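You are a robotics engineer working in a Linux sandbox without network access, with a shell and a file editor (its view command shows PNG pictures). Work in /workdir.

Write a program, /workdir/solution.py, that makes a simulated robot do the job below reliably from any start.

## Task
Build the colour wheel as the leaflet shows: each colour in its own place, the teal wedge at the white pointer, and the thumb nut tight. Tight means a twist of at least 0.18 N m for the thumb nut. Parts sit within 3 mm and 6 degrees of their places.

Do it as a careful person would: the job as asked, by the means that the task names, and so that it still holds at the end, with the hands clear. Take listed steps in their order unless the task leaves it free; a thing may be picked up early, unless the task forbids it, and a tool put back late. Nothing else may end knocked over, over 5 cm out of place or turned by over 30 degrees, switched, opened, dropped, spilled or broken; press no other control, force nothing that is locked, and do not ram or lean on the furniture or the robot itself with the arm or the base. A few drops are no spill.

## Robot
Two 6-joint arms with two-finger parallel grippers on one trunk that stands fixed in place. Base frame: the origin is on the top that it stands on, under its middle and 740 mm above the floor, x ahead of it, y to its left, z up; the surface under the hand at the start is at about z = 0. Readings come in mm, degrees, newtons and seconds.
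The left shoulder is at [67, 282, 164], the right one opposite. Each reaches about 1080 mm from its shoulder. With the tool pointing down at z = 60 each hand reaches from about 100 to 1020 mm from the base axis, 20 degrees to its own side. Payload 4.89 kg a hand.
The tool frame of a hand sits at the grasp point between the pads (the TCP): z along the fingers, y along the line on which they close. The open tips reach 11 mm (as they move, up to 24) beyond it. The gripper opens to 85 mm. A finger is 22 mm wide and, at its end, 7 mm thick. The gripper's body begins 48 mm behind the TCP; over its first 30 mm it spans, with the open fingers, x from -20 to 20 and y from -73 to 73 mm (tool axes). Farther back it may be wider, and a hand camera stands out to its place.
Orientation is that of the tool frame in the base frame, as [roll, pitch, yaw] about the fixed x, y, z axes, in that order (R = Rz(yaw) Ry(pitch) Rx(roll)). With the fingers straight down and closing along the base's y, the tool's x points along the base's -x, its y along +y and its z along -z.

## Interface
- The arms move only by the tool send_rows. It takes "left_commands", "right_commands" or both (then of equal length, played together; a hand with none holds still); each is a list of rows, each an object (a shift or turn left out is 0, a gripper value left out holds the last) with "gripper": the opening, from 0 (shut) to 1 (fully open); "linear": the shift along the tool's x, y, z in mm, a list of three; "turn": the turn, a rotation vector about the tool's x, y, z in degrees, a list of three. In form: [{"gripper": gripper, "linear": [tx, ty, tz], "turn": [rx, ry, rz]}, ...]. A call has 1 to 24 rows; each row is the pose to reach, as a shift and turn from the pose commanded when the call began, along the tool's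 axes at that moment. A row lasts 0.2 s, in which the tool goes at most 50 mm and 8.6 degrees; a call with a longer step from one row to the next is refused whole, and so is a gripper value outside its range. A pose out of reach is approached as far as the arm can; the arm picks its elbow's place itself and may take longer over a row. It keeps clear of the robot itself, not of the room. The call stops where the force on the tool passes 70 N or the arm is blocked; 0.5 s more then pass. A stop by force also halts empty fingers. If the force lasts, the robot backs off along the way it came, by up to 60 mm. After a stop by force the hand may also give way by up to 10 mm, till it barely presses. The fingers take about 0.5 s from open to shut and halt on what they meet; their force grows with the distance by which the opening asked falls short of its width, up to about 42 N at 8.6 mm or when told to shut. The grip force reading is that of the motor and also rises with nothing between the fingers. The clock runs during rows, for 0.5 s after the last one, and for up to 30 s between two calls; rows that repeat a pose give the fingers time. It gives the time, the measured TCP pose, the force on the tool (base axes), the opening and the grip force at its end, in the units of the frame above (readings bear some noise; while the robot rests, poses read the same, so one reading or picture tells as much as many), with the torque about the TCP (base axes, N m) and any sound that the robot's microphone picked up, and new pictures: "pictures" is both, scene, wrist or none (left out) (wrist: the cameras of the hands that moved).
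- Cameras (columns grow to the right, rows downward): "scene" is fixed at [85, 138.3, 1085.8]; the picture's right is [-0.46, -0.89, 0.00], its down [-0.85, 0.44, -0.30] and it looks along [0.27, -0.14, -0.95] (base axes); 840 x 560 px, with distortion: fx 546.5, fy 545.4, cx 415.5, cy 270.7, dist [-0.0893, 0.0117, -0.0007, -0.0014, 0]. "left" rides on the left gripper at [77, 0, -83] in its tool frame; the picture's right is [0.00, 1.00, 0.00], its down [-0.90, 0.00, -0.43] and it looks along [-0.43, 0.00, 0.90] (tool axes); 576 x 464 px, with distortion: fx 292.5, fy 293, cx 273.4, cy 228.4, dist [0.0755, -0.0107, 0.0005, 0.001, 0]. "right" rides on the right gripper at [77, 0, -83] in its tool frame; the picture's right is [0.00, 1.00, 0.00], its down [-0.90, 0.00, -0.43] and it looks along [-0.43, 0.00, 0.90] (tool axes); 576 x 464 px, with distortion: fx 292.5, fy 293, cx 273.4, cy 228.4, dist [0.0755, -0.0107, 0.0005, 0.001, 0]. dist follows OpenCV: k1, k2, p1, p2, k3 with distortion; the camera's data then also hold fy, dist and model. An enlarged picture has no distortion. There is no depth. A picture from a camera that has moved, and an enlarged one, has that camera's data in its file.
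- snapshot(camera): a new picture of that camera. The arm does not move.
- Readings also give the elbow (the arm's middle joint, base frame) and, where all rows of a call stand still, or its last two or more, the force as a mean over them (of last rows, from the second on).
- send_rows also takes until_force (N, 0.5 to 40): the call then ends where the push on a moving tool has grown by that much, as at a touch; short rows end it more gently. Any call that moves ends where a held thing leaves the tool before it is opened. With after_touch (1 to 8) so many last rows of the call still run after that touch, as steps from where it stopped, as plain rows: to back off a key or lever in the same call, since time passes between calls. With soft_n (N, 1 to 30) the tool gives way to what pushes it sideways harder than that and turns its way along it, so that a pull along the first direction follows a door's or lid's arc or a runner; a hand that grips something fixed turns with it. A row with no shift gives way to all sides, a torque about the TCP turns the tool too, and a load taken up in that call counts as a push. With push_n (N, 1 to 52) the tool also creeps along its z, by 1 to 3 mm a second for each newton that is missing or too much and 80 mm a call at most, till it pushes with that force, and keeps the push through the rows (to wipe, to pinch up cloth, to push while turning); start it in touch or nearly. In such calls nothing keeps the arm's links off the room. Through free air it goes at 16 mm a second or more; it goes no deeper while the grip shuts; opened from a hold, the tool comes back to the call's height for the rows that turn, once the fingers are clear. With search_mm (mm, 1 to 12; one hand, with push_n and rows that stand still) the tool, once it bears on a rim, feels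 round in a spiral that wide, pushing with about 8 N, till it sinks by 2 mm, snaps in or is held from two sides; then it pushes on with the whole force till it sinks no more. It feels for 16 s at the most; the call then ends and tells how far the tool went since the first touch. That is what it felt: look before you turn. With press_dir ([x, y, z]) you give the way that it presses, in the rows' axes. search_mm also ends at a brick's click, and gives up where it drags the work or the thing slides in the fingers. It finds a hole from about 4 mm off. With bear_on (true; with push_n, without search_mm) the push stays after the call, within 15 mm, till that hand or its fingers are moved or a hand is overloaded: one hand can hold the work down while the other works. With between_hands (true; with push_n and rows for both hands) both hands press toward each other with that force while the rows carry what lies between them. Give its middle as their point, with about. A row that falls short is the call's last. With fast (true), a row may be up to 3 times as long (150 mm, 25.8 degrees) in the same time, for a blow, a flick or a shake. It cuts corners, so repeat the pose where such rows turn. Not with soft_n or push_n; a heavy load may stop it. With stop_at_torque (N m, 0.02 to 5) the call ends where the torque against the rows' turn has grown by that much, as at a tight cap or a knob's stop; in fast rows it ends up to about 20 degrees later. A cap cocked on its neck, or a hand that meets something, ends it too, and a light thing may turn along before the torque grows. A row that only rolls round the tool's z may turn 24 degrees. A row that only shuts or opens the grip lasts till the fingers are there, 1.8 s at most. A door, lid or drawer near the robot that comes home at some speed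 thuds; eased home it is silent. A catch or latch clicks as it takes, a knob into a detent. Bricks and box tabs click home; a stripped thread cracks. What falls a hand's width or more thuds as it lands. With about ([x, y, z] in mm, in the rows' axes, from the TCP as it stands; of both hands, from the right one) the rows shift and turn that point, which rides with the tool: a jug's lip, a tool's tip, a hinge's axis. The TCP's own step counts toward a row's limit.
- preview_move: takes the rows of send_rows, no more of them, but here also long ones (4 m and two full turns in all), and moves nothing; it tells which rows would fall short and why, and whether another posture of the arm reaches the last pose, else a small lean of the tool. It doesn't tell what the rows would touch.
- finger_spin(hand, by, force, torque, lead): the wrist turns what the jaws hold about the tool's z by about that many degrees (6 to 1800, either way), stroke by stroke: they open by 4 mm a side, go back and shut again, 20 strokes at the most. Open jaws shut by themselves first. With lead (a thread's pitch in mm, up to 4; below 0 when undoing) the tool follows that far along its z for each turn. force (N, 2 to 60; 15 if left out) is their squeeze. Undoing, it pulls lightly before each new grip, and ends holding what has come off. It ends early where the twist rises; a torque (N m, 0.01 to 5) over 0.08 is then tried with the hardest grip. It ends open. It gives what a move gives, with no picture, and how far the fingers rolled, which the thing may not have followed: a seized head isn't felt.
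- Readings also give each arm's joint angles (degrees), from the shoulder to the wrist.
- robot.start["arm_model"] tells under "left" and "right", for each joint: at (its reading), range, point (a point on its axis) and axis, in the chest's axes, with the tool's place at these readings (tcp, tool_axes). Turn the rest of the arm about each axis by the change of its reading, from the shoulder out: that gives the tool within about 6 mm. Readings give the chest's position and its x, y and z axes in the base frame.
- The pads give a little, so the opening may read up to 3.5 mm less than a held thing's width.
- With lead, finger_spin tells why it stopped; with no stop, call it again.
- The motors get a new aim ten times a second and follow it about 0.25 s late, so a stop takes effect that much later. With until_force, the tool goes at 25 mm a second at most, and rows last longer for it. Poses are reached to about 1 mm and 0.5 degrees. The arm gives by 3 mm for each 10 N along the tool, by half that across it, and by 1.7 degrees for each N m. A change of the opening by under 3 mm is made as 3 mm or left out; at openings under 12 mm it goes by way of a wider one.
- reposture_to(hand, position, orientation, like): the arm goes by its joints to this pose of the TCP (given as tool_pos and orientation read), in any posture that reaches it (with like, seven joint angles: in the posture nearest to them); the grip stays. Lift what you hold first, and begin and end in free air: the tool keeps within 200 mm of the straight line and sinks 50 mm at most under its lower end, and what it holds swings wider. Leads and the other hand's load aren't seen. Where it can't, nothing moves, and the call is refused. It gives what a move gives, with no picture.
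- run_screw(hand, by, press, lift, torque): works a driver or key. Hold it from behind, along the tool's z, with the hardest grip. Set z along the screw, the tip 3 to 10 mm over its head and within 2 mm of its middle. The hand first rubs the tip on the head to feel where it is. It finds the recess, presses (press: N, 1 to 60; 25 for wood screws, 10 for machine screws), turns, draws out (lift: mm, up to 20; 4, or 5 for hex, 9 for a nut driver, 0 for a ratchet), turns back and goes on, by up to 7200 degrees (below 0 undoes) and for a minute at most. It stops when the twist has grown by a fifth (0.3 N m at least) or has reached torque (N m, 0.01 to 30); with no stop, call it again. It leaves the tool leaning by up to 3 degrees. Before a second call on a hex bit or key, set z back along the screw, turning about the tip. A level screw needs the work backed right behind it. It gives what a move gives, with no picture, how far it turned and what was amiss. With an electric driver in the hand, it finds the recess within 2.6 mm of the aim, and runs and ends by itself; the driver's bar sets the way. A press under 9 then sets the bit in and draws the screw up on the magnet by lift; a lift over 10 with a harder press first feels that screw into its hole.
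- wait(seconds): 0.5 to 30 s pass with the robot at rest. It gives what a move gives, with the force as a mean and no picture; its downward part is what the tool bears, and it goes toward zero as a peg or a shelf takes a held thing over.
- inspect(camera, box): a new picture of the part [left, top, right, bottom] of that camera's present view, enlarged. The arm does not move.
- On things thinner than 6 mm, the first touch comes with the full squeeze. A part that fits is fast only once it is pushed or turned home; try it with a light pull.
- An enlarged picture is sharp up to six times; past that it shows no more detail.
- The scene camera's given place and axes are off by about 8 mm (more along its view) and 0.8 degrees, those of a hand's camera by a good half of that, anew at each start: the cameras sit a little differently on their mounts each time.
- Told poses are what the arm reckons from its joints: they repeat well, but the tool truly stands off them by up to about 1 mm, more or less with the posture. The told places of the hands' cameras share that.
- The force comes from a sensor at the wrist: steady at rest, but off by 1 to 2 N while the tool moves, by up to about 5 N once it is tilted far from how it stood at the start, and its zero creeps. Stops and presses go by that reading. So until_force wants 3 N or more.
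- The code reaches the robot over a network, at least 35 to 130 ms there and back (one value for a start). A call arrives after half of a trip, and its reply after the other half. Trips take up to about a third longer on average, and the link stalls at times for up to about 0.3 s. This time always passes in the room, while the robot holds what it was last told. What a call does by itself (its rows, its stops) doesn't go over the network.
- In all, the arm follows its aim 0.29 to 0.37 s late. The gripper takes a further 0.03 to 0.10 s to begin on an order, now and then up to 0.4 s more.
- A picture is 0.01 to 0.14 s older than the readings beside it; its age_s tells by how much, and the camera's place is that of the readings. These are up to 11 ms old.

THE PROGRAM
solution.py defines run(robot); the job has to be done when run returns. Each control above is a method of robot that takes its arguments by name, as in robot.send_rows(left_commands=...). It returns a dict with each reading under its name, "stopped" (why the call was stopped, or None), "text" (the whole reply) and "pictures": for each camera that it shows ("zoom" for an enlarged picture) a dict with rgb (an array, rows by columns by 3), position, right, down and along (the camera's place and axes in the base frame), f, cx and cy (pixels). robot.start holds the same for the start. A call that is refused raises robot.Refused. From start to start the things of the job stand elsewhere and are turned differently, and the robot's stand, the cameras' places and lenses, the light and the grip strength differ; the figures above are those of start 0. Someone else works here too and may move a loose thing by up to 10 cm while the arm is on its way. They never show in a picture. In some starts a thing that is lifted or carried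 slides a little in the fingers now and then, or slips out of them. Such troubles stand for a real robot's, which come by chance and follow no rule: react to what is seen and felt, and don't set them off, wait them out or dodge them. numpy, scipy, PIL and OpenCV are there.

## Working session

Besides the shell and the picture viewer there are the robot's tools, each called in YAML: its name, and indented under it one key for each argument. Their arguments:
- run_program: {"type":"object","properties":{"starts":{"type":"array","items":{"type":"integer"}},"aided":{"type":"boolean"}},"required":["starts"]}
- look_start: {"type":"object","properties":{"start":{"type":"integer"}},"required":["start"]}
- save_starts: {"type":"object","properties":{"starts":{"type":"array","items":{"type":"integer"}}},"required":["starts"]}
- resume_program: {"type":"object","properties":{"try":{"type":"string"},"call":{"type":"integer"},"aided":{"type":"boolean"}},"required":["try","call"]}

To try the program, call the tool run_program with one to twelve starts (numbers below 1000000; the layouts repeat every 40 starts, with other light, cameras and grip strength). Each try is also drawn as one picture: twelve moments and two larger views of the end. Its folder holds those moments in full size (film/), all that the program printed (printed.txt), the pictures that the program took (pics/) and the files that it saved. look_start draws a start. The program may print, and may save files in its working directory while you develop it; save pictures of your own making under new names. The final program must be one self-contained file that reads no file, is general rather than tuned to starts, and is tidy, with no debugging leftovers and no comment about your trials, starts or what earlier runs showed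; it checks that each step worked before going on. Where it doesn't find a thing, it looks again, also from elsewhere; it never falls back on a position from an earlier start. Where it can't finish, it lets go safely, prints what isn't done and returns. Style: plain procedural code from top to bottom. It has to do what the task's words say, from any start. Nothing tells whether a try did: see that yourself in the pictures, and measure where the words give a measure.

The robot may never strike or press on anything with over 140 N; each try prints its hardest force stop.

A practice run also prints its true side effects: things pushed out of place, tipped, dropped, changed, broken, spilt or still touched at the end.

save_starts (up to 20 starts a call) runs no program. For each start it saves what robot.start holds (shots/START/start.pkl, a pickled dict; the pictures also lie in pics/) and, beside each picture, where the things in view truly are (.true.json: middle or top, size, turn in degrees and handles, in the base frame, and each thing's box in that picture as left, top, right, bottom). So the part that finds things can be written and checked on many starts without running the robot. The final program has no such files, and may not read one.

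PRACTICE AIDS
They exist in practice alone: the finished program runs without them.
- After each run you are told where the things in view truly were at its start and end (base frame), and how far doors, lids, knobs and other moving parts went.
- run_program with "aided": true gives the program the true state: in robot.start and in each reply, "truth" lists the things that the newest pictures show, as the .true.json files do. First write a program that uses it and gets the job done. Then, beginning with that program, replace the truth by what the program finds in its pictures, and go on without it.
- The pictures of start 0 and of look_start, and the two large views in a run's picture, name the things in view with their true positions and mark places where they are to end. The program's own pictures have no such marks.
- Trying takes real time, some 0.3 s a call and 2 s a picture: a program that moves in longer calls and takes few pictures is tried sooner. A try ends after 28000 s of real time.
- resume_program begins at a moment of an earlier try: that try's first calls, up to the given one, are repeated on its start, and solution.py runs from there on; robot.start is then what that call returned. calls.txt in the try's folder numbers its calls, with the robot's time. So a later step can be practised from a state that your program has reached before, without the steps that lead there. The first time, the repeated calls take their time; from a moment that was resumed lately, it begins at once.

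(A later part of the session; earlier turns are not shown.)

```bash
cd /workdir; cmp solution.py dev/sol_final_v11.py && echo same; wc -l dev/src/*.py; cat dev/src/a_kit.py; cat dev/crisp2.py
```

```text
same
  191 dev/src/a_kit.py
  267 dev/src/b_arm.py
   82 dev/src/c_pictures.py
  352 dev/src/d_fit.py
  202 dev/src/e_search.py
  326 dev/src/f_handling.py
  113 dev/src/g_job.py
 1533 total
"""Builds the colour wheel: ten wedges, four discs, the hub plate, the washer and the thumb nut.

Every thing is found by fitting the edges of its known shape to a picture. Lengths are in mm and
angles in degrees; a pose is a 4x4 matrix, in the robot's base frame unless said otherwise.
"""
from itertools import islice
from types import SimpleNamespace as Record

import cv2
import numpy as np
from numpy.linalg import inv, norm
from scipy.fft import fft2, ifft2
from scipy.optimize import least_squares, linear_sum_assignment
from scipy.spatial.transform import Rotation

S = Record()  # the robot, and all that has been learnt about the room in this run
X, Y, Z = np.eye(3)
TIME_LIMIT = 4000  # seconds after which nothing more is begun


# ---------------------------------------------------------------- geometry

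def pose(shift=(0, 0, 0), turn=(0, 0, 0)):
    """The pose, or poses, with this shift and this rotation vector."""
    shift, turn = np.broadcast_arrays(np.asarray(shift, float), np.asarray(turn, float))
    result = np.tile(np.eye(4), shift.shape[:-1] + (1, 1))
    matrices = Rotation.from_rotvec(np.radians(turn.reshape(-1, 3))).as_matrix()
    result[..., :3, :3] = matrices.reshape(shift.shape + (3,))
    result[..., :3, 3] = shift
    return result


def turns(axis, angles):
    return pose(turn=np.multiply.outer(angles, axis))


def up(height):
    return pose(np.multiply.outer(height, Z))


def turn_of(poses):
    return np.degrees(Rotation.from_matrix(poses[..., :3, :3]).as_rotvec())


def tilt_of(poses):
    return np.degrees(np.arccos(np.clip(poses[..., 2, 2], -1, 1)))


def apply(poses, points):
    return points @ np.swapaxes(poses[..., :3, :3], -1, -2) + poses[..., None, :3, 3]


def dot(a, b):
    return np.einsum("...i,...i", a, b)


def unit(vectors):
    return vectors / np.maximum(norm(vectors, axis=-1, keepdims=True), 1e-9)


def spoke(angles):
    """Level unit vectors at these angles from the x axis."""
    angles = np.radians(angles)
    return np.multiply.outer(np.cos(angles), X) + np.multiply.outer(np.sin(angles), Y)


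def segment_distance(points, a, b):
    along = np.clip(dot(points - a, b - a) / dot(b - a, b - a), 0, 1)
    return norm(points - a - along[..., None] * (b - a), axis=-1)


# ---------------------------------------------------------------- the kit's shapes

def edge_rows(points, wall, cap, rounding=0.0, crease=1.0):
    """Edge samples: point, the normals of its two faces, rounding, and its weight as a crease."""
    ones = np.ones((len(points), 1))
    return np.hstack([points, wall * ones, cap * ones, rounding * ones, crease * ones])


def prism(corners, low, high, round_top=0.0, round_foot=0.0, crease=0.3):
    """A convex upright prism: its bounding planes, its edge samples and its corners."""
    following = np.roll(corners, -1, axis=0)
    middles, walls = (corners + following) / 2, unit(np.cross(following - corners, Z))
    planes = np.vstack([np.c_[walls, dot(walls, middles)], [0, 0, 1, high], [0, 0, -1, -low]])
    edges = [edge_rows(middles + high * Z, walls, Z, round_top, crease)]
    if round_foot is not None:
        edges.append(edge_rows(middles + low * Z, walls, -Z, round_foot, crease))
    before = np.roll(walls, 1, axis=0)
    bent = dot(before, walls) < 0.9999
    for height in np.arange(low + 3, high - round_top - 1, 2.5):
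        edges.append(edge_rows(corners[bent] + height * Z, walls[bent], before[bent], crease=0))
    return Record(planes=planes, edges=np.vstack(edges),
                  corners=np.vstack([corners + low * Z, corners + high * Z]))


def cylinder(radius, low, high, *rest):
    count = int(np.clip(2.5 * radius, 28, 60))
    corners = radius / np.cos(np.pi / count) * spoke(np.arange(count) * 360 / count)
    return prism(corners, low, high, *rest)


def block(x0, x1, y0, y1, low, high):
    return prism(np.array([[x0, y0, 0], [x1, y0, 0], [x1, y1, 0], [x0, y1, 0]], float), low, high)


def ring(radius, height, angles, outward=1, cap=Z, centre=(0, 0, 0), crease=1.0):
    """Edge samples of a flat face's round border: its outline, or a hole with outward -1."""
    return edge_rows(centre + radius * spoke(angles) + height * Z, outward * spoke(angles), cap, 0, crease)


def shape(prisms, *more_edges, **facts):
    corners = np.vstack([piece.corners for piece in prisms])
    middle = (corners.min(0) + corners.max(0)) / 2
    return Record(solids=[piece.planes for piece in prisms], corners=corners, middle=middle,
                  radius=norm(corners - middle, axis=1).max(),
                  edges=np.vstack([piece.edges for piece in prisms] + list(more_edges)), **facts)


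def wedge_outline():
    """Seen from above: the knob is at the origin and the wide end lies along x."""
    arc = 97.0 * spoke(np.linspace(-17.15, 17.15, 13)) - 65.0 * X
    left, right = np.array([-37.0, 7.63, 0]), np.array([-37.0, -7.63, 0])
    return np.vstack([arc[:-1], np.linspace(arc[-1], left, 15)[:-1],
                      np.linspace(left, right, 5)[:-1], np.linspace(right, arc[0], 15)[:-1]])


def wheel_shape():
    """The wheel's base, with the origin on the table under the stud and x toward the pointer."""
    plate, tray, boss = block(-125, 125, -125, 125, 12, 36), cylinder(105, 36, 43.5), cylinder(26, 43, 50)
    rings = [block(x - 19, x + 19, y - 19, y + 19, 36, 43.5) for x, y in CORNERS]
    result = shape([plate, tray, boss, cylinder(4, 50, 84)] + rings)
    edges = [ring(26, 49.6, np.arange(0, 360, 10)),
             ring(98.4, 43.5, np.add.outer(36 * np.arange(10), np.linspace(-12, 12, 7)).ravel(), -1)]
    for angle in 18 + 36 * np.arange(10):
        for side in spoke([angle - 90, angle + 90]):
            points = np.outer(np.linspace(38, 90, 7), spoke(angle)) + 1.25 * side + 43.3 * Z
            edges.append(edge_rows(points, side, Z))
    for radius, step, centre in [(104.95, 3, 0 * Z)] + [(22.53, 12, (x, y, 0)) for x, y in CORNERS]:
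        edges.append(ring(radius, 43.5, np.arange(0, 360, step), centre=centre, crease=0.2))
        edges.append(ring(radius, 36, np.arange(0, 360, step), cap=-Z, centre=centre))
    for side, (x, y) in zip(spoke([0, 90, 180, 270]), CORNERS):
        points = np.outer(np.linspace(-115, 115, 36), np.cross(Z, side)) + 125.3 * side + 37.3 * Z
        edges.append(edge_rows(points, side, Z, 4.3, 0))
        edges.append(ring(18.2, 43.5, np.arange(0, 360, 15), -1, centre=(x, y, 0)))
    result.edges = np.vstack(edges)
    return result


# The parts in the leaflet's order: kind, tones beside the wooden board (see find_at) in
# hundredths, and how much the lightness varies with light and sheen.
KIT = {
    "teal wedge": ("wedge", (-1, -69, -21), 12), "navy wedge": ("wedge", (-24, -32, -43), 12),
    "plum wedge": ("wedge", (-26, 24, -41), 12), "pink wedge": ("wedge", (32, 12, -23), 12),
    "red wedge": ("wedge", (-28, 63, -15), 12), "coral wedge": ("wedge", (17, 28, 0), 12),
    "mustard wedge": ("wedge", (12, 0, 39), 12), "cream wedge": ("wedge", (32, -9, -8), 12),
    "brown wedge": ("wedge", (-32, 9, -8), 12), "sage wedge": ("wedge", (-1, -36, 11), 12),
    "white disc": ("disc", (40, -13, -17), 14), "grey disc": ("disc", (-6, -17, -20), 14),
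    "black disc": ("disc", (-63, -13, -19), 14), "gold disc": ("disc", (4, 4, 31), 14),
    "hub plate": ("hub", (31, -13, -10), 14), "washer": ("washer", (10, -13, -17), 30),
    "thumb nut": ("nut", (-35, 8, 27), 30),
}
# Their seats, with x toward the pointer: the wedges go clockwise from it, the discs into the corner rings.
CORNERS = [(96, 96), (96, -96), (-96, -96), (-96, 96)]
SEATS = dict(zip(KIT, [turns(Z, -36 * k) @ pose((66, 0, 36)) for k in range(10)]
                 + [pose((x, y, 36)) for x, y in CORNERS] + [pose(height * Z) for height in (50, 68, 72)]))

# A grip is (the end of the part that the hand comes from, width, how deep the pads may go).
HOLE, KNOB = np.arange(0, 360, 20), cylinder(7.5, 14, 31, 2.1, None, 0.6)
SHAPES = {
    "wedge": shape([prism(wedge_outline(), 0, 14, 1.1, 0.8), KNOB], grips=[(1, 15, 16.5)]),
    "knob": shape([KNOB]),
    "disc": shape([cylinder(18, 0, 22, 2.4, 0.4)], grips=[(1, 36, 10), (-1, 36, 13)]),
    "hub": shape([cylinder(40, 0, 4.7, 1.0), cylinder(15, 4.7, 18, 1.0, None)], ring(4.5, 18, HOLE, -1),
                 grips=[(1, 30, 7)]),
    "washer": shape([cylinder(12, 0, 4, 0, None, 1)], ring(4.5, 4, HOLE, -1),
                    grips=[(1, 24, -3.5), (1, 24, 0.9)]),
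    "nut": shape([cylinder(14.64, 16.2, 26.9, 1.0, 0.3), cylinder(8.9, 0, 16.2, 0, 0)],
                 ring(4, 0, HOLE, -1, -Z), grips=[(1, 30, 15), (-1, 18, 14)]),
    "wheel": wheel_shape(),
}
BOARD_TOP, STAND_TOP = 12.0, 20.0  # the washer waits on a small stand
BOARD = block(-150, 160, -425, 425, 0, BOARD_TOP).planes  # about the place where the wheel is first found


def depth_outside(planes, points):
    """About how far the points lie outside a convex solid; below zero inside it."""
    return (points @ planes[:, :3].T - planes[:, 3]).max(-1)


def middle_of(thing):
    return apply(thing.pose, SHAPES[thing.kind].middle)[0]
from off import *
import itertools
CR={(423,672),(431,769),(438,705),(438,679),(439,720),(438,726),(439,744),(423,700),(420,566),(438,711),(423,705),(423,721),(447,603)}
def scans(view,at):
    eye=apply(inv(at),view.camera[:3,3])[0]; out=spoke(np.arange(0,360,2.0)+np.degrees(np.arctan2(eye[1],eye[0]))+180); res=[]
    height,face=22,Z
    for border,side in (16.2*out+height*Z,face+0*out),(18*out+height*Z-1.8*face,out):
        sight=unit(eye-border); across=unit(np.cross(np.cross(Z,out),sight))
        scan=border[:,None]+np.arange(-2,2.01,0.125)[:,None]*across[:,None]
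        scan=apply(at,scan.reshape(-1,3)).reshape(scan.shape)
        res.append((sample(view.tones,project(view,scan)),dot(sight,unit(out+face)),dot(sight,side),in_sight(view,scan[:,16])))
    return res
if __name__=='__main__':
    import os
    if not os.path.exists('scans.pkl'):
        s0=pickle.load(open('/workdir/shots/0/start.pkl','rb')); cw.begin(Record(start=s0)); D=[]
        for run,n,seated,at,s,old in pickle.load(open('heldset.pkl','rb')):
            v=saved(run,n,'left',46 if seated else 36); eye=apply(inv(at),v.camera[:3,3])[0]
            D.append(((int(run[-3:]),n),np.degrees(np.arccos(unit(eye-11*Z)[2])),scans(v,old[0]),scans(v,at)))
        pickle.dump(D,open('scans.pkl','wb'))
    D=pickle.load(open('scans.pkl','rb'))
    def feat(sc,blur,gap,reach,floor,cb,cs):
        S_=[]
        for tones,b,s,vis in sc:
            t=cv2.blur(tones,(1,blur)); ch=t[:,2:]-t[:,:-2]; m=15
            mid=ch[:,m-reach:m+reach+1]; a=ch[:,m-reach-gap:m+reach+1-gap]; c=ch[:,m-reach+gap:m+reach+1+gap]
            slope=norm(mid,axis=2); sharp=slope-np.maximum(norm(a,axis=2),norm(c,axis=2))
            S_.append(np.c_[np.maximum(sharp.max(1),0),slope.max(1)][(b>cb)&(s>cs)&vis])
        s=np.vstack(S_)
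        return s[:,0].sum()/(s[:,1].sum()+floor*len(s)+1e-9)
    out=[]
    for which in 2,3:
      for p in itertools.product((5,9),(2,3,4),(5,8),(0.004,0.012),(0.6,),(0.2,)):
        f=np.array([feat(d[which],*p) for d in D]); c=np.array([d[0] in CR for d in D]); ok=np.array([20<d[1]<78 for d in D])
        out.append((f[c&ok].min()/f[~c&ok].max(),which,p,np.sort(f[c&ok])[:3],np.sort(f[~c&ok])[-3:],np.median(f[~c&ok]),f[c].min(),f[~c].max()))
    for o in sorted(out,key=lambda o:-o[0])[:8]+[x for x in sorted(out,key=lambda o:-o[0]) if x[1]==2][:5]: print(*[np.round(x,2) if not isinstance(x,tuple) else x for x in o])
```

```bash
cd /workdir; cat dev/src/c_pictures.py dev/src/d_fit.py
```

```text
# ---------------------------------------------------------------- pictures

def camera_of(picture):
    axes = np.transpose([picture["right"], picture["down"], picture["along"]])
    return pose(picture["position"], np.degrees(Rotation.from_matrix(axes).as_rotvec()))


def project(view, points):
    local = (points - view.camera[:3, 3]) @ view.camera[:3, :3]
    return view.f * local[..., :2] / np.maximum(local[..., 2:], 1) + view.centre


def sample(image, pixels):
    pixels = np.atleast_2d(pixels).astype(np.float32)
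    flat = pixels if pixels.ndim == 3 else pixels[None]
    values = cv2.remap(image, flat, None, cv2.INTER_LINEAR, borderMode=cv2.BORDER_REPLICATE)
    return values if pixels.ndim == 3 else values[0]


def in_frame(view, points, border=3):
    pixels = project(view, points)
    return ((pixels > border) & (pixels < np.array(view.rgb.shape[1::-1]) - border)).all(-1)


def finger_solids(opening):
    """Convex solids, in the tool's frame, that cover what a hand's camera sees of its fingers."""
    half, tip = opening / 2, tip_of(opening)
    boxes = [(11, half + 0.5, half + 9, tip - 40, tip), (11, half + 3, half + 17, tip - 62, tip - 20),
             (18, half, 76, -90, tip - 52)]
    return [block(-x, x, *sorted((side * y0, side * y1)), z0, z1).planes
            for x, y0, y1, z0, z1 in boxes for side in (1, -1)]


def view_of(picture, hand, opening):
    """A picture with its true camera, the tool's pose, and its colours made ready for finding edges."""
    told, light = camera_of(picture), np.log(picture["rgb"].astype(np.float32) + 30)
    tones = light @ np.float32([[0.33, 1.1, 0], [0.45, -1.1, 0.8], [0.22, 0, -0.8]])
    return Record(hand=hand, rgb=picture["rgb"], f=picture["f"], centre=np.array([picture["cx"], picture["cy"]]),
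                  told=told, camera=told @ S.skew[hand], tool=told @ inv(S.mount[hand]), fingers=finger_solids(opening),
                  tones=cv2.GaussianBlur(tones, (0, 0), 0.8))


def photograph(hand, target=None, span=None):
    """The whole view of a hand's camera, or an enlarged part that is span wide at the target."""
    settle()
    lens = S.robot.start["pictures"][hand]
    size = np.array(lens["rgb"].shape[1::-1])
    middle = half = size / 2
    if span:
        x, y, z = apply(inv(tool(hand) @ S.mount[hand] @ S.skew[hand]), target)[0]
        half = half * np.clip(lens["f"] * span / z / size[0], 0.17, 1)
        bulge = 1 + lens.get("dist", [0])[0] * (x * x + y * y) / (z * z)
        middle = np.clip(lens["f"] * bulge * np.array([x, y]) / z + (lens["cx"], lens["cy"]), half, size - half)
    box = [int(round(value)) for value in (*(middle - half), *(middle + half))]
    return view_of(S.robot.inspect(camera=hand, box=box)["pictures"]["zoom"], hand, width(hand))


def lookouts(hand, target, distance):
    """Postures from which a hand's camera has the target in plain view, and how unhandy each is.

    From afar it looks steeply down. From near by it looks aslant, so that a part's sides show.
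    """
    leans = [Z * 0] + [lean * spoke(angle) for lean in (15, 32, 48) for angle in range(0, 360, 45)]
    tools = (pose(turn=leans)[:, None] @ turns(Z, np.arange(0, 360, 30)) @ DOWN).reshape(-1, 4, 4)
    eye, best_slant = S.mount[hand][:3, 3], 12 if distance > 250 else 24
    sight = np.linspace(eye, eye + distance * turns(Y, -best_slant)[:3, 2], 10)
    tools[:, :3, 3] = target - tools[:, :3, :3] @ sight[-1]
    postures = postures_of(hand, tools)
    cost = effort(hand, postures, 85, posture(hand), least=25) + sameness(hand, postures, S.looks)
    blocked = gaps(hand, postures, 85, sight[2:], other=parks(OTHER[hand])[-1])[0] < 14
    slant = np.degrees(np.arccos(-tools[:, 2, :3] @ unit(sight[-1] - eye)))
    return postures, np.where(blocked, np.inf, cost + np.abs(slant - best_slant) / 2 + tilt_of(DOWN @ tools) / 10)


def go_to_best(hand, postures, cost):
    """Takes the open hand to the handiest of the postures that it can get to."""
    for k in np.argsort(cost)[:4]:
        if np.isfinite(cost[k]) and make_way(hand, [postures[k]]) and travel(hand, postures[k], 85):
            return True
    return False


# ---------------------------------------------------------------- fitting a shape to a picture

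FAINT = 0.008  # an edge's least change of tone for each pixel


def behind(planes, points, eye, grow):
    """Which points a convex solid, grown by so much, hides from the eye."""
    a, b = points @ planes[:, :3].T - planes[:, 3] - grow, eye @ planes[:, :3].T - planes[:, 3] - grow
    crossing = a / np.where(a == b, 1e-9, a - b)
    enter = np.where(a > 0, np.where(b < a, crossing, np.inf), 0).max(1)
    return enter < np.where((a <= 0) & (b > 0), crossing, 1).min(1)


def in_sight(view, points, screens=()):
    """Which points are in the picture, and hidden neither by the fingers nor by the screening things."""
    seen = in_frame(view, points)
    groups = [(view.tool, view.fingers)]
    for at, solids in groups + [(thing.pose, SHAPES[thing.kind].solids) for thing in screens]:
        local, eye = apply(inv(at), points), apply(inv(at), view.camera[:3, 3])
        for planes in solids:
            seen &= ~behind(planes, local, eye, 0.4)
    return seen


def outline(view, edges, at):
    """Where edge samples show from this camera, the direction across each, and its weight."""
    corner, wall, cap, rounding = edges[:, :3], edges[:, 3:6], edges[:, 6:9], edges[:, 9:10]
    centre = corner - rounding * (wall + cap)
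    sight = unit((view.camera[:3, 3] - at[:3, 3]) @ at[:3, :3] - centre)
    a, b = dot(sight, wall), dot(sight, cap)
    contour = (a > 0) != (b > 0)
    weight = np.where(contour, 1, edges[:, 10] * (a > 0))
    use = weight > 0
    wall, cap, sight, a, b = wall[use], cap[use], sight[use], a[use, None], b[use, None]
    bulge = unit(np.where(contour[use, None], np.abs(b) * wall + np.abs(a) * cap, wall + cap))
    across = unit(np.cross(np.cross(wall, cap), sight))
    across *= np.sign(dot(across, wall))[:, None]
    return apply(at, centre[use] + rounding[use] * bulge), across @ at[:3, :3].T, weight[use]


def open_edges(view, kind, at, screens=()):
    """The edge samples of a shape that nothing hides."""
    edges, eye = SHAPES[kind].edges, apply(inv(at), view.camera[:3, 3])
    seen = in_sight(view, apply(at, edges[:, :3]), screens)
    for planes in SHAPES[kind].solids:
        seen &= ~behind(planes, edges[:, :3], eye, -0.3)
    return edges[seen]


def nearest_edges(view, points, across, reach, pixel, falling):
    """How far across from each point the picture has a sharp edge, and how sure that edge is.

    At the points marked as falling, only an edge that is darker on its outer side counts.
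    """
    middle = project(view, points)
    normal = project(view, points + 0.75 * pixel * across) - middle
    count = int(reach / pixel / 0.75) + 5
    scan = middle[:, None] + np.arange(-count, count + 1)[:, None] * normal[:, None]
    sideways = 2 * normal[:, None, ::-1] * (1, -1)
    one, two, three = (sample(view.tones, scan + side * sideways) for side in (-1, 0, 1))
    profile = (one + two + three) / 3
    change = profile[:, 2:] - profile[:, :-2]
    slope = norm(change, axis=2) / 1.5
    slope[falling] *= change[falling, :, 0] < 0
    before, here, after = slope[:, 3:-5], slope[:, 4:-4], slope[:, 5:-3]
    sharp = here - np.minimum(slope[:, :-8], slope[:, 8:]) - norm(one - three, axis=2)[:, 5:-5] / 4
    sharp = np.maximum(sharp, 0) * ((here >= before) & (here >= after))
    offsets = 0.75 * pixel * np.arange(5 - count, count - 4)
    best = np.arange(len(points)), (np.sqrt(sharp) * np.exp(-(offsets / reach) ** 2)).argmax(1)
    before, here, after, sharp = before[best], here[best], after[best], sharp[best]
    between = np.clip(0.5 * (before - after) / np.minimum(before - 2 * here + after, -1e-6), -1, 1)
    return offsets[best[1]] + 0.75 * pixel * between, sharp ** 2 / (sharp ** 2 + FAINT ** 2)


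def fit(view, kind, guess, reach, slack=(8, 8, 15, 15), screens=()):
    """The pose near guess at which the shape's edges lie on those of the picture, and the share that do.

    Edges are sought within reach; slack is how far the guess may be off: sideways, in height, in tilt and in yaw.
    """
    at, pivot = guess, pose(SHAPES[kind].middle)
    pixel = norm(guess[:3, 3] - view.camera[:3, 3]) / view.f
    finest = max(3 * pixel, 1.0)
    stiffness = np.repeat([*slack[:2], *np.radians(slack[2:])], (2, 1, 2, 1)) ** -2
    for k, reach in enumerate(np.r_[np.geomspace(max(reach, finest), finest, 5), finest]):
        if k % 3 == 0:
            edges = open_edges(view, kind, at, screens)
        points, across, weight = outline(view, edges, at)
        if len(points) < 12:
            return guess, 0.0
        offset, sure = nearest_edges(view, points, across, reach, pixel, (kind == "wheel") & (points[:, 2] > 40))
        centre = (at @ pivot)[:3, 3]
        levers = np.c_[across, np.cross(points - centre, across)]
        drift = np.r_[centre - (guess @ pivot)[:3, 3], np.radians(turn_of(at @ inv(guess)))]
        change = np.zeros(6)
        for scale in reach * np.array([0.5, 0.25, 0.15, 0.12]):
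            trust = weight * sure / (scale ** 2 + (offset - levers @ change) ** 2) / 4
            change = np.linalg.solve(levers.T * trust @ levers + np.diag(stiffness),
                                     levers.T @ (trust * offset) - stiffness * drift)
        at = pose(centre + change[:3], np.degrees(change[3:])) @ pose(-centre) @ at
    close = np.exp(-((offset - levers @ change) / ((0.6 if kind == "nut" else 0.2) + 0.8 * pixel)) ** 2)
    facing = across @ view.camera[:3, :2]
    sides = 2 * (facing[:, 0] > 0) + (facing[:, 1] > 0)
    held, all_of = np.bincount(sides, weight * sure * close, 4), np.bincount(sides, weight, 4)
    return at, float(0.6 * held.sum() / all_of.sum() + 0.4 * (held / (all_of + 1e-9))[all_of > weight.sum() / 10].min())


def best_of(fits):
    return max(fits, key=lambda result: result[1])


# ---------------------------------------------------------------- finding shapes in a picture

def edge_map(view, height, grain):
    """The picture's edges as seen straight down on a level plane: twice their angle, as complex numbers."""
    eye, size = view.camera[:3, 3], np.array(view.rgb.shape[1::-1])
    rays = np.c_[(np.array([[0, 0], [0, 1], [1, 0], [1, 1]]) * size - view.centre) / view.f, np.ones(4)]
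    rays = rays @ view.camera[:3, :3].T
    corners = eye + rays * ((eye[2] - height) / np.maximum(-rays[:, 2], 0.6 * norm(rays, axis=1)))[:, None]
    fine = int(np.clip(round(grain * view.f / (eye[2] - height)), 1, 5))
    first, counts = np.r_[corners[:, :2].min(0), height], np.ptp(corners[:, :2], axis=0) // grain
    xs, ys = (first[k] + grain * ((np.arange(counts[k] * fine) + 0.5) / fine - 0.5) for k in (0, 1))
    grid = np.stack([*np.meshgrid(xs, ys), np.full((len(ys), len(xs)), height)], -1)
    tones = sample(view.tones, project(view, grid))
    dx, dy = (cv2.Sobel(tones, cv2.CV_32F, k, 1 - k, scale=1 / 8) for k in (1, 0))
    slope = np.sqrt((dx * dx + dy * dy).sum(2))
    sharp = np.maximum(slope - cv2.GaussianBlur(slope, (0, 0), 2.5), 0) * in_frame(view, grid)
    field = np.dstack([(dx * dx - dy * dy).sum(2), 2 * (dx * dy).sum(2)])
    field *= (sharp ** 2 / (sharp ** 2 + (0.6 * FAINT) ** 2) / (slope ** 2 + 1e-9))[..., None]
    field = cv2.resize(field, None, fx=1 / fine, fy=1 / fine, interpolation=cv2.INTER_AREA)
    field = fine * cv2.GaussianBlur(field, (0, 0), 1.1)
    return Record(field=field[..., 0] + 1j * field[..., 1], corner=first, grain=grain, eye=eye, sight=rays.mean(0),
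                  tones=np.where(in_frame(view, grid)[..., None], tones, 0)[::fine, ::fine])


def on_map(chart, points):
    """The map's cells (column, row) in which these points show."""
    level = chart.eye + (points - chart.eye) * ((chart.corner[2] - chart.eye[2]) / (points - chart.eye)[..., 2:])
    return (level - chart.corner)[..., :2] / chart.grain


def traced(view, chart, edges, at):
    """How edge samples would show in the map: their cells, and the factors that match them with its field."""
    points, across, weight = outline(view, edges, at)
    cells = on_map(chart, points)
    along = unit(on_map(chart, points + np.cross(across, unit(points - chart.eye))) - cells)
    return cells, (along @ (-1j, -1)) ** 2 * weight / weight.sum()


def peaks(view, chart, kind, poses, least):
    """Where a shape matches the map when these poses are shifted about at their heights, the best first."""
    size = [cv2.getOptimalDFTSize(n + 40) for n in chart.field.shape]
    spectrum = fft2(chart.field.astype(np.complex64), size)
    poses, scores, sight = poses.copy(), [], chart.sight
    for at in poses:
        middle = apply(at, SHAPES[kind].middle)[0]
        at[:3, 3] += chart.eye + sight * (middle - chart.eye)[2] / sight[2] - middle
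        cells, factors = traced(view, chart, SHAPES[kind].edges, at)
        cells = np.rint(cells - on_map(chart, chart.eye + sight)).astype(int)
        stencil = np.zeros(size, np.complex64)
        np.add.at(stencil, (cells[:, 1] % size[0], cells[:, 0] % size[1]), factors.conj())
        scores.append(ifft2(spectrum * fft2(stencil).conj()).real)
    best, which = np.max(scores, 0).astype(np.float32), np.argmax(scores, 0)
    rows, columns = np.nonzero((best > least) & (best == cv2.dilate(best, np.ones((15, 15)))))
    for k in np.argsort(-best[rows, columns])[:60]:
        at = poses[which[rows[k], columns[k]]]
        ray = chart.corner + chart.grain * np.r_[columns[k], rows[k], 0] - chart.eye
        middle = apply(at, SHAPES[kind].middle)[0]
        yield pose(chart.eye + ray * (middle - chart.eye)[2] / ray[2] - middle) @ at


def find_wheel(view, yaws):
    """The wheel's pose in a picture, turned by about one of the yaws; None if it does not show."""
    for guess in islice(peaks(view, edge_map(view, 43.5, 1.5), "wheel", turns(Z, yaws), 0.12), 2):
        at, score = fit(view, "wheel", guess, 6)
        if score > 0.55:
            return at
    return None


def standing_on(height, kind, at, eye):
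    """The pose moved along the line of sight until the part's lowest point is at that height."""
    ray = apply(at, SHAPES[kind].middle)[0] - eye
    return pose(ray * (height - apply(at, SHAPES[kind].corners)[:, 2].min()) / ray[2]) @ at


def resting_fit(view, chart, kind, guess, reach):
    """Fits a part that keeps its tilt and, unless it is on the wheel, rests on the table, the board or the stand."""
    if chart.corner[2] > 45:
        return fit(view, kind, guess, reach, (8, 8, 0.2, 15))
    off_board = depth_outside(BOARD[:4], apply(inv(S.board) @ guess, SHAPES[kind].middle))[0]
    grounds = [0] * int(off_board > -5) + [BOARD_TOP] * int(off_board < 12) + [STAND_TOP] * (kind == "washer")
    return best_of(fit(view, kind, standing_on(ground, kind, guess, chart.eye), reach, (8, 0.1, 0.2, 15))
                   for ground in grounds)


def best_fit(view, chart, kind, guess):
    """Fits a part that may be some mm off the guess; it leans otherwise only if that fits clearly better.

    The nut looks much the same at any lean when it is seen along its axis, so its lean counts against it.
    """
    centre = apply(guess, SHAPES[kind].middle)[0]
    shifts = np.array([(x, y) for x in range(-5, 6) for y in range(-5, 6)])
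    trials = []
    for lean in [0 * Z, *(11 * spoke(np.arange(0, 360, 60))), *(22 * spoke(np.arange(0, 360, 30)))]:
        at = pose(centre, lean) @ pose(-centre) @ guess
        cells, factors = traced(view, chart, SHAPES[kind].edges, at)
        cells = np.clip(np.rint(cells + shifts[:, None]).astype(int), 0, np.array(chart.field.shape[::-1]) - 1)
        match = (chart.field[cells[..., 1], cells[..., 0]] @ factors).real
        trials.append((match.max(), pose((*chart.grain * shifts[match.argmax()], 0)) @ at))
    level, score = resting_fit(view, chart, kind, trials[0][1], 4)
    trials.sort(key=lambda trial: -trial[0])
    if score > 0.75 or trials[0][0] < 0.3:
        return level, score
    at, other = best_of(fit(view, kind, at, 4) for _, at in trials[:3])
    if other > score + 0.2 and tilt_of(inv(guess) @ at) > 5:
        return at, other - 0.2 * (kind == "nut")
    return level, score


def board_tones(view, point):
    """The tones of the wooden board near a point; if it does not show, as they were last seen."""
    board = np.array([(x, y, BOARD_TOP) for x in range(-140, 151, 14) for y in range(-415, 416, 14) if abs(y) > 145])
    board = apply(S.board, board)
    board = board[in_sight(view, board)]
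    if len(board) > 20:
        nearest = board[np.argsort(norm(board - point, axis=1))[:160]]
        S.board_tones[view.hand] = np.median(sample(view.tones, project(view, nearest)), axis=0)
    return S.board_tones[view.hand]


def find_at(view, kind, at, score):
    """A part as it shows at this pose; its colour is lightness, red against green, and green against blue."""
    points, across, weight = outline(view, open_edges(view, kind, at), at)
    find = Record(kind=kind, pose=at, score=score, detail=weight.sum(), colour=np.zeros(3), shown=0)
    if (weight == 1).sum() > 4:
        inside = (points - np.multiply.outer((2.5, 4), across))[:, weight == 1].reshape(-1, 3)
        tones = sample(view.tones, project(view, inside))
        plain = tones[:, 2 if kind == "nut" else 0]  # shade darkens a part, and glints whiten the brass
        find.colour = np.median(tones[plain >= np.median(plain)], axis=0) - board_tones(view, middle_of(find))
        find.shown = in_sight(view, apply(at, SHAPES[kind].corners)).mean()
    return find


def worth(find, name):
    """How well a find passes for the part of that name, by its edges and its colour."""
    kind, tones, sheen = KIT[name]
    misfit = norm((100 * find.colour - tones) / (sheen, 5, 5))
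    return (find.score - 0.25) * find.shown - 0.012 * misfit ** 2 if find.kind == kind else -1


def evidence(find):
    return max(worth(find, name) for name in KIT) * np.sqrt(find.detail * SHAPES[find.kind].radius)


def distinct(found):
    """Of the finds that overlap, those with the most evidence."""
    kept = []
    for thing in sorted((find for find in found if evidence(find) > 0), key=evidence, reverse=True):
        local = [(other, apply(inv(other.pose), middle_of(thing))[0]) for other in kept]
        if all(depth_outside(SHAPES[other.kind].solids[0], point * (1, 1, 0) + SHAPES[other.kind].middle * Z) > 8
               or abs(point[2]) > 45 for other, point in local):
            kept.append(thing)
    return kept


# How parts are sought: kind, tilt, the side that is lowest, the step between the yaws to try, and how many to expect.
SEARCHES = [("wedge", 0, 0, 9, 11), ("hub", 0, 0, 360, 1), ("washer", 0, 0, 360, 3),
            ("disc", 0, 0, 360, 7), ("disc", 32, 0, 30, 5), ("disc", 90, 0, 15, 3),
            ("nut", 0, 0, 360, 4), ("nut", 180, 0, 360, 4), ("nut", 90, 0, 20, 3)]
# How else they may come to rest after a fall.
TUMBLES = [("wedge", tilt, side, 12, 1) for tilt in (50, 90, 125, 150) for side in (0, 108, 180, -108)]
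TUMBLES += [("wedge", 180, 0, 12, 1), ("disc", 180, 0, 360, 2)] + [("disc", tilt, 0, 20, 2) for tilt in (60, 120, 148)]
TUMBLES += [("hub", tilt, 0, 20, 1) for tilt in (35, 60)]


def grounds_near(point, span):
    """About how high a part may rest within span of this point: beside the wheel, on it, or on its stud."""
    x, y, _ = apply(inv(S.wheel.pose), point)[0]
    outside = max(abs(x), abs(y)) - 124
    return [8] * int(outside > -span) + [44] * int(outside < span) + [72] * int(np.hypot(x, y) < 15 + span)


def may_lie_at(view, point, ground):
    """Whether a point in a picture is over such ground: not on the robot, on a seated disc or far from the board."""
    x, y, _ = apply(inv(S.board), point)[0]
    if not (-400 < x < 180 and abs(y) < 555) or ground not in grounds_near(point, 5):
        return False
    sight = np.linspace(view.camera[:3, 3], point, 12)
    discs = [S.things[name] for name in S.seated if KIT[name][0] == "disc"]
    clear = gaps(view.hand, postures_of(view.hand, view.tool[None]), 85, apply(inv(view.tool), sight[3:]))[0][0] > 2
    return clear and in_sight(view, 2 * sight[-1:] - sight[-4], discs)[0]


def patches_of(view, chart, name):
    """Which cells of an edge map lie well within a patch of a part's colour."""
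    colours = 100 * (cv2.GaussianBlur(chart.tones, (0, 0), 1.2) - board_tones(view, chart.eye))
    palette = [KIT[name][1], (0, 0, 0)] + [tones for kind, tones, _ in KIT.values() if kind == KIT[name][0]]
    misfits = np.array([norm((colours - tones) / (20, 5, 5), axis=2) for tones in palette])
    return cv2.erode((misfits[0] < np.minimum(misfits.min(0) + 1.5, 8)).astype(np.uint8), np.ones((7, 7)))


def keep_colour(view, chart, name):
    """Cuts an edge map down to the patches of a part's colour. Tells whether it has any."""
    patches = cv2.dilate(patches_of(view, chart, name), np.ones((31, 31) if KIT[name][0] == "wedge" else (13, 13)))
    x, y, columns, rows = cv2.boundingRect(patches)
    chart.field = (chart.field * patches)[y:y + rows, x:x + columns]
    chart.corner = chart.corner + chart.grain * np.array([x, y, 0])
    chart.sight = chart.corner + chart.grain * np.array([columns, rows, 0]) / 2 - chart.eye
    return rows > 0


def convincing(view, find, ground):
    """Whether a find rests on this ground and enough of it shows. An empty seat has a wedge's outline, but no knob."""
    if find.shown < 0.8 or not -14 < apply(find.pose, SHAPES[find.kind].corners)[:, 2].min() - ground < 22:
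        return False
    if tilt_of(find.pose) > {"wedge": 40, "hub": 25}.get(find.kind, np.inf):
        return find.score > (0.72 if tilt_of(find.pose) > 135 else 0.58)
    return find.score > 0.35 and (find.kind != "wedge" or fit(view, "knob", find.pose, 1.5, (1, 1, 1, 1))[1] > 0.2)


def detect(view, searches, ground=8, name=None):
    """The parts in a picture that rest at about the height of this ground; with a name, only those of its colour."""
    chart, found = edge_map(view, ground + 15, 1.3), []
    if name and not keep_colour(view, chart, name):
        return []
    for kind, tilt, side, step, most in searches:
        lying = turns(Y, tilt) @ turns(Z, -side)
        lying = up(ground - apply(lying, SHAPES[kind].corners)[:, 2].min()) @ lying
        guesses = (guess for guess in peaks(view, chart, kind, turns(Z, np.arange(0, 360, step)) @ lying, 0.16)
                   if may_lie_at(view, apply(guess, SHAPES[kind].middle)[0], ground))
        for guess in islice(guesses, most):
            ends = [guess, guess @ up(22) @ turns(Y, 180)] if (kind, tilt) == ("disc", 90) else [guess]
            find = find_at(view, kind, *best_of(best_fit(view, chart, kind, end) for end in ends))
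            if convincing(view, find, ground):
                found.append(find)
    return distinct(found)


def toppled_nuts(view, ground):
    """The nut on its side. Its knurl blurs the edge map, so it is tried every way round at each patch of brass."""
    chart, found = edge_map(view, ground + 15, 1.3), []
    lying = turns(Z, np.arange(0, 360, 20))[:, None] @ turns(Y, (72, 90) if ground < 20 else (45, 70, 95, 125))
    for cell in cv2.connectedComponentsWithStats(patches_of(view, chart, "thumb nut"))[3][1:]:
        centre = chart.corner + chart.grain * np.r_[cell, 0]
        if may_lie_at(view, centre, ground):
            guesses = pose(centre) @ lying.reshape(-1, 4, 4) @ pose(-SHAPES["nut"].middle)
            at, score = best_of(resting_fit(view, chart, "nut", guess, 8) for guess in guesses)
            leaning, other = fit(view, "nut", at, 4)
            found.append(find_at(view, "nut", *best_of([(at, score), (leaning, other - 0.1)])))
    return [find for find in found if find.score > 0.6 and convincing(view, find, ground)]
```

```bash
cd /workdir; cat dev/src/e_search.py
```

```text
# ---------------------------------------------------------------- finding the wheel and the parts

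def look(target, distance, span=None, hands=None, wrist=None):
    """A picture of the target by the hand that gets there best, with its wrist near the angles given."""
    if out_of_time():
        return None
    options = [(hand, *lookouts(hand, target, distance)) for hand in hands or S.hands]
    for hand, postures, cost in sorted(options, key=lambda option: option[2].min()):
        if wrist is not None:
            cost = cost + np.abs(postures[:, 3:] - wrist).sum(1)
        if go_to_best(hand, postures, cost):
            S.looks.append((hand, posture(hand)))
            return photograph(hand, target, span)
    settle()
    return None


def yaw_of(at):
    return np.degrees(np.arctan2(at[1, 0], at[0, 0]))


def locate_wheel():
    """Looks over the table until the wheel shows."""
    for hand, x, y in [("left", 340, 190), ("right", 340, -120), ("left", 340, 400), ("left", 300, 50),
                       ("right", 340, -380), ("left", 450, 250), ("right", 450, -200)]:
        view = look(np.array([x, y, 0.0]), 460, hands=[hand])
        at = view and find_wheel(view, np.arange(-88, 90, 4))
        if at is not None:
            S.wheel.pose = S.board = pose(at[:3, 3] * (1, 1, 0), yaw_of(at) * Z)
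            S.things["wheel"] = S.wheel
            return True
    return False


def note_pointer(view, at):
    """Adds to the count of how much lighter the wheel is at its far mark than at its near one."""
    marks = np.array([[x, y, 37] for x in (114, 116, 118) for y in (-4, -2, 0, 2, 4)])
    marks = apply(at @ turns(Z, [0, 180]), marks)
    if in_sight(view, marks.reshape(-1, 3)).all():
        far, near = np.percentile(sample(view.tones, project(view, marks))[..., 0], 20, axis=1)
        S.pointer += far - near


def calibrate(hand):
    """Learns how a hand's camera sits on its mount, from the wheel as seen with the wrist turned various ways."""
    sightings = []
    for wrist in (0, 90, -110), (20, 90, -40), (-10, 105, 40), (0, 75, 110), (0, 90, 0), (-20, 80, -70):
        view = look(apply(S.wheel.pose, 44 * Z)[0], 290, 340, [hand], wrist)
        at = view and find_wheel(view, yaw_of(S.wheel.pose) + np.array([-1.5, 0, 1.5]))
        if at is not None:
            note_pointer(view, at)
            sightings.append((view.told, inv(view.camera) @ at))
        if len(sightings) == 4:
            break
    else:
        return
    marks = 100 * spoke([0, 90, 180, 270]) + 44 * Z

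    def misfit(values):
        skew, wheel = pose(values[:3], values[3:6]), pose(values[6:9], values[9:])
        apart = [apply(told @ skew @ seen, marks) - apply(wheel, marks) for told, seen in sightings]
        return np.r_[np.ravel(apart), values[:11] / (8, 8, 8, 1, 1, 1, np.inf, np.inf, 0.3, 0.05, 0.05)]

    values = least_squares(misfit, np.r_[np.zeros(6), S.wheel.pose[:3, 3], turn_of(S.wheel.pose)]).x
    S.skew[hand] = pose(values[:3], values[3:6])
    S.wheel.pose = S.board = pose(values[6:9], values[9:])
    S.hands.append(hand)


def seat_of(name):
    """A part's seat in the wheel's frame."""
    return turns(Z, 180 * (S.pointer < 0)) @ SEATS[name]


def note_wheel(at):
    """Notes where the wheel stands now, and with it the parts that it holds."""
    S.wheel.pose = pose(at[:3, 3], yaw_of(at) * Z)
    for name in S.seated:
        S.things[name].pose = S.wheel.pose @ seat_of(name)


def all_but(thing):
    return [other for other in S.things.values() if other is not thing]


def see_wheel(view):
    """Measures where the wheel stands now, as a push may shift it a little. Tells whether it shows."""
    best = None, 0
    for shift in 0 * Z, *(2 * spoke([0, 90, 180, 270])):
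        guess = pose(shift) @ S.wheel.pose
        best = best_of([best, fit(view, "wheel", guess, 2.5, (1.5, 1.5, 0.1, 0.3), all_but(S.wheel))])
        if best[1] > 0.58:
            break
    if best[1] > 0.42:
        note_wheel(best[0])
    return best[1] > 0.42


def overview():
    """A picture of the whole wheel from above, which is sought anew if it has been moved."""
    for distance in 290, 400, 400:
        view = look(apply(S.wheel.pose, 44 * Z)[0], distance, 1.2 * distance)
        if view is None or see_wheel(view):
            return view
        at = find_wheel(view, yaw_of(S.wheel.pose) + np.arange(-40, 41, 4))
        if at is not None:
            note_wheel(at)
    return None


def take_in(finds, names, least):
    """Shares out the kit's names among the finds and notes where the named parts lie. Tells whether all do."""
    table = np.zeros((len(KIT), len(finds)))
    for row, name in enumerate(KIT):
        for column, find in enumerate(finds):
            moved = norm(middle_of(find) - middle_of(S.things[name])) if name in S.things else np.inf
            tumbled = find.kind == "wedge" and tilt_of(find.pose) > 40  # so it is the one that has been dropped
            if name in names or not (tumbled or (name in S.seated and moved > 45)):
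                table[row, column] = max(worth(find, name) + 0.1 * (moved < 18), 0)
    named = {list(KIT)[row]: finds[column] for row, column in zip(*linear_sum_assignment(-table))}
    found = {name: named[name] for name in names if name in named and worth(named[name], name) > least}
    S.things.update(found)
    return len(found) == len(names)


def places(xs, ys):
    return apply(S.board, np.array([(x, y, 20) for y in ys for x in xs]))


def survey():
    """Looks over the board on both sides of the wheel and notes the parts."""
    finds = []
    for target in places((50, -130), (380, 200, -200, -380)):
        view = look(target, 380, 440)
        finds += detect(view, SEARCHES) if view else []
    take_in(distinct(finds), KIT, 0.12)


def mimics(view, find, poses):
    """Whether a find may be a wedge or a seat at one of the poses, as a wedge's plain underside fits those as well."""
    eye = view.camera[:3, 3]
    apart = segment_distance(poses[:, :3, 3] + 10 * Z, eye, 2 * find.pose[:3, 3] - eye)
    return tilt_of(find.pose) > 135 and ((apart < 16) & (poses[:, :3, 0] @ find.pose[:3, 0] > 0.75)).any()


def finds_of(view, name, grounds):
    """What a picture shows of this part's kind; if the part may have been upset, also however it has tumbled."""
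    kind = KIT[name][0]
    searches, tumbles = ([search for search in table if search[0] == kind] for table in (SEARCHES, TUMBLES))
    finds = [find for ground in grounds for find in detect(view, searches, ground)]
    if kind == "nut" and name in S.upset:
        finds += [find for ground in grounds for find in toppled_nuts(view, ground)]
    if name not in S.upset or not tumbles or (kind == "wedge" and any(worth(find, name) > 0.35 for find in finds)):
        return distinct(finds)
    tumbled = [find for ground in grounds for find in detect(view, tumbles, ground, name)]
    alike = np.array([find.pose for find in finds] + [S.wheel.pose @ seat_of(other) for other in list(KIT)[:10]])
    return distinct(finds + [find for find in tumbled if kind != "wedge" or not mimics(view, find, alike)])


def spot(name, target, distance, span, least):
    """Looks for one part around the target; on the wheel too, if it may have been dropped there."""
    view = look(target, distance, span)
    grounds = grounds_near(target, span / 2) if name in S.upset else [8]
    return view is not None and take_in(finds_of(view, name, grounds), [name], least)


def find_part(name):
    """Looks closely at a part. If it is not where it was, looks round that place and then everywhere, twice."""
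    targets = [*places((50, -130), (380, 200, 0, -200, -380)), *places((-40, -240), (470, 290, 100, -100, -290, -470))]
    if name in S.things:
        last = middle_of(S.things[name])
        if spot(name, last, 210, 170, 0.15):
            return True
        targets = [last, last] + sorted(targets, key=lambda target: norm(target - last))
    return any(spot(name, target, 360, 380, least) and spot(name, middle_of(S.things[name]), 210, 170, least)
               for least in (0.25, 0.1) for target in targets)


def shows_seated(view, name):
    """Whether a picture shows a part in its seat."""
    thing, seat = S.things[name], S.wheel.pose @ seat_of(name)
    at, score = fit(view, thing.kind, seat, 2, (1.5, 0.3, 0.5, 1.5), all_but(thing))
    return score > 0.48 and norm((at - seat)[:3, 3]) < 2.2


def check_seat(hand, name):
    """Looks from where a hand stands whether a part lies in its seat."""
    kind = KIT[name][0]
    see_wheel(photograph(hand))
    middle = apply(S.wheel.pose @ seat_of(name), SHAPES[kind].middle)[0]
    return shows_seated(photograph(hand, middle, 3.6 * SHAPES[kind].radius), name)


def in_seat(name):
    """Whether a part lies in its seat, as two out of three close looks from different sides tell."""
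    middle, votes = apply(S.wheel.pose @ seat_of(name), SHAPES[KIT[name][0]].middle)[0], []
    while votes.count(True) < 2 and votes.count(False) < 2:
        view = look(middle, 210, 300)
        votes.append(bool(view and check_seat(view.hand, name)))
    return votes[-1]
```

```bash
cd /workdir; cat dev/src/g_job.py
```

```text
# ---------------------------------------------------------------- the job

def attempt(name):
    """Takes a part to its seat or, if it lies too awkwardly for that, to a better rest. Tells whether it is seated."""
    if name == "washer" and slide_out(S.things[name]):
        return False
    plan = plan_grasp(name)
    if plan is None or not take(name, plan):
        return False
    hand, thing = plan.hand, S.things[name]
    on_stud = thing.kind in ("hub", "washer", "nut") and norm((thing.pose - S.wheel.pose)[:2, 3]) < 5
    started = on_stud and thing.kind == "nut"
    free = started or rise(hand, max((96 if on_stud else 80) - thing.pose[2, 3], 30))
    if started or (free and plan.rest is None and put_in(hand, name)):
        fast = thing.kind != "nut" or tighten(hand, thing)
        let_go(hand, thing.width + 10)
        return fast and (check_seat(hand, name) or in_seat(name))
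    if free and holds(hand, thing) and plan.rest is None:
        S.misses.append((hand, posture(hand)))
        free = rise(hand, 45)
    if free and holds(hand, thing):
        put_down(hand, thing, plan.rest or 0)
    elif holds(hand, thing):  # it is caught on something
        thing.pose = tool(hand) @ thing.held
        let_go(hand, thing.width + SPARE)
    if width(hand) > thing.width + 4:
        if plan.rest is None:
            overview()
        return False
    thing.pose = tool(hand) @ thing.held  # it has slipped out: look first under where the hand was
    thing.pose[2, 3] = min(grounds_near(middle_of(thing), 0))
    over_seat = norm((thing.pose - S.wheel.pose @ seat_of(name))[:2, 3]) < 15
    if over_seat and name == "washer" and width(hand) > 2:
        tip_over(hand)
    return over_seat and thing.kind != "nut" and in_seat(name)


def install(name):
    """Brings one part into its seat, with as many fresh looks and grasps as that takes."""
    S.looks, S.misses = [], []
    for tries in range(1, 15):
        if not find_part(name):
            S.upset.add(name)
            return
        if attempt(name):
            S.seated.append(name)
            note_wheel(S.wheel.pose)
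            return
        if tries % 5 == 0:  # the find may be a mistaken one
            del S.things[name]


def review(names):
    """Looks over the whole wheel, and strikes out those of the parts that are not in their seats."""
    view = overview()
    for name in names:
        if name in S.seated and not ((view and shows_seated(view, name)) or in_seat(name) or out_of_time()):
            S.seated.remove(name)


def install_all(names):
    """Seats these parts; one that fails gets another go when the others are out of the way."""
    for _ in range(3):
        for name in names:
            if name not in S.seated:
                install(name)
        review(names)
        if all(name in S.seated for name in names):
            return True
    return False


def build():
    if not locate_wheel():
        return
    for hand in SIDE:
        calibrate(hand)
    if not S.hands:
        return
    survey()
    wedges, discs, stack = list(KIT)[:10], list(KIT)[10:14], list(KIT)[14:]
    for names in wedges, discs, *([name] for name in stack), discs:
        if not install_all(names):
            break
    for hand in SIDE:
        if abs(tool(hand)[1, 3] - S.wheel.pose[1, 3]) < 250:
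            travel(hand, parks(hand)[0])


def begin(robot):
    S.robot, S.now = robot, robot.start
    S.aim = {hand: tool(hand) for hand in SIDE}
    S.mount = {hand: inv(tool(hand)) @ camera_of(robot.start["pictures"][hand]) for hand in SIDE}
    S.skew = {hand: np.eye(4) for hand in SIDE}
    S.board_tones = {hand: np.zeros(3) for hand in SIDE}
    S.wheel, S.board, S.pointer, S.things, S.upset = Record(kind="wheel"), None, 0.0, {}, set()
    S.hands, S.seated, S.looks, S.misses = [], [], [], []


def run(robot):
    begin(robot)
    try:
        build()
    except robot.Refused as refusal:
        print("The robot refused a step:", refusal)
        for hand in SIDE:
            if width(hand) < 40:  # it may hold a part: set that down on whatever is under it
                feel(hand, up(30 - tool(hand)[2, 3]) @ S.aim[hand], 4)
                let_go(hand, width(hand) + SPARE)
    missing = [name for name in KIT if name not in S.seated]
    print("Not done: " + ", ".join(missing) if missing else "The wheel is built and the thumb nut is tight.")
```

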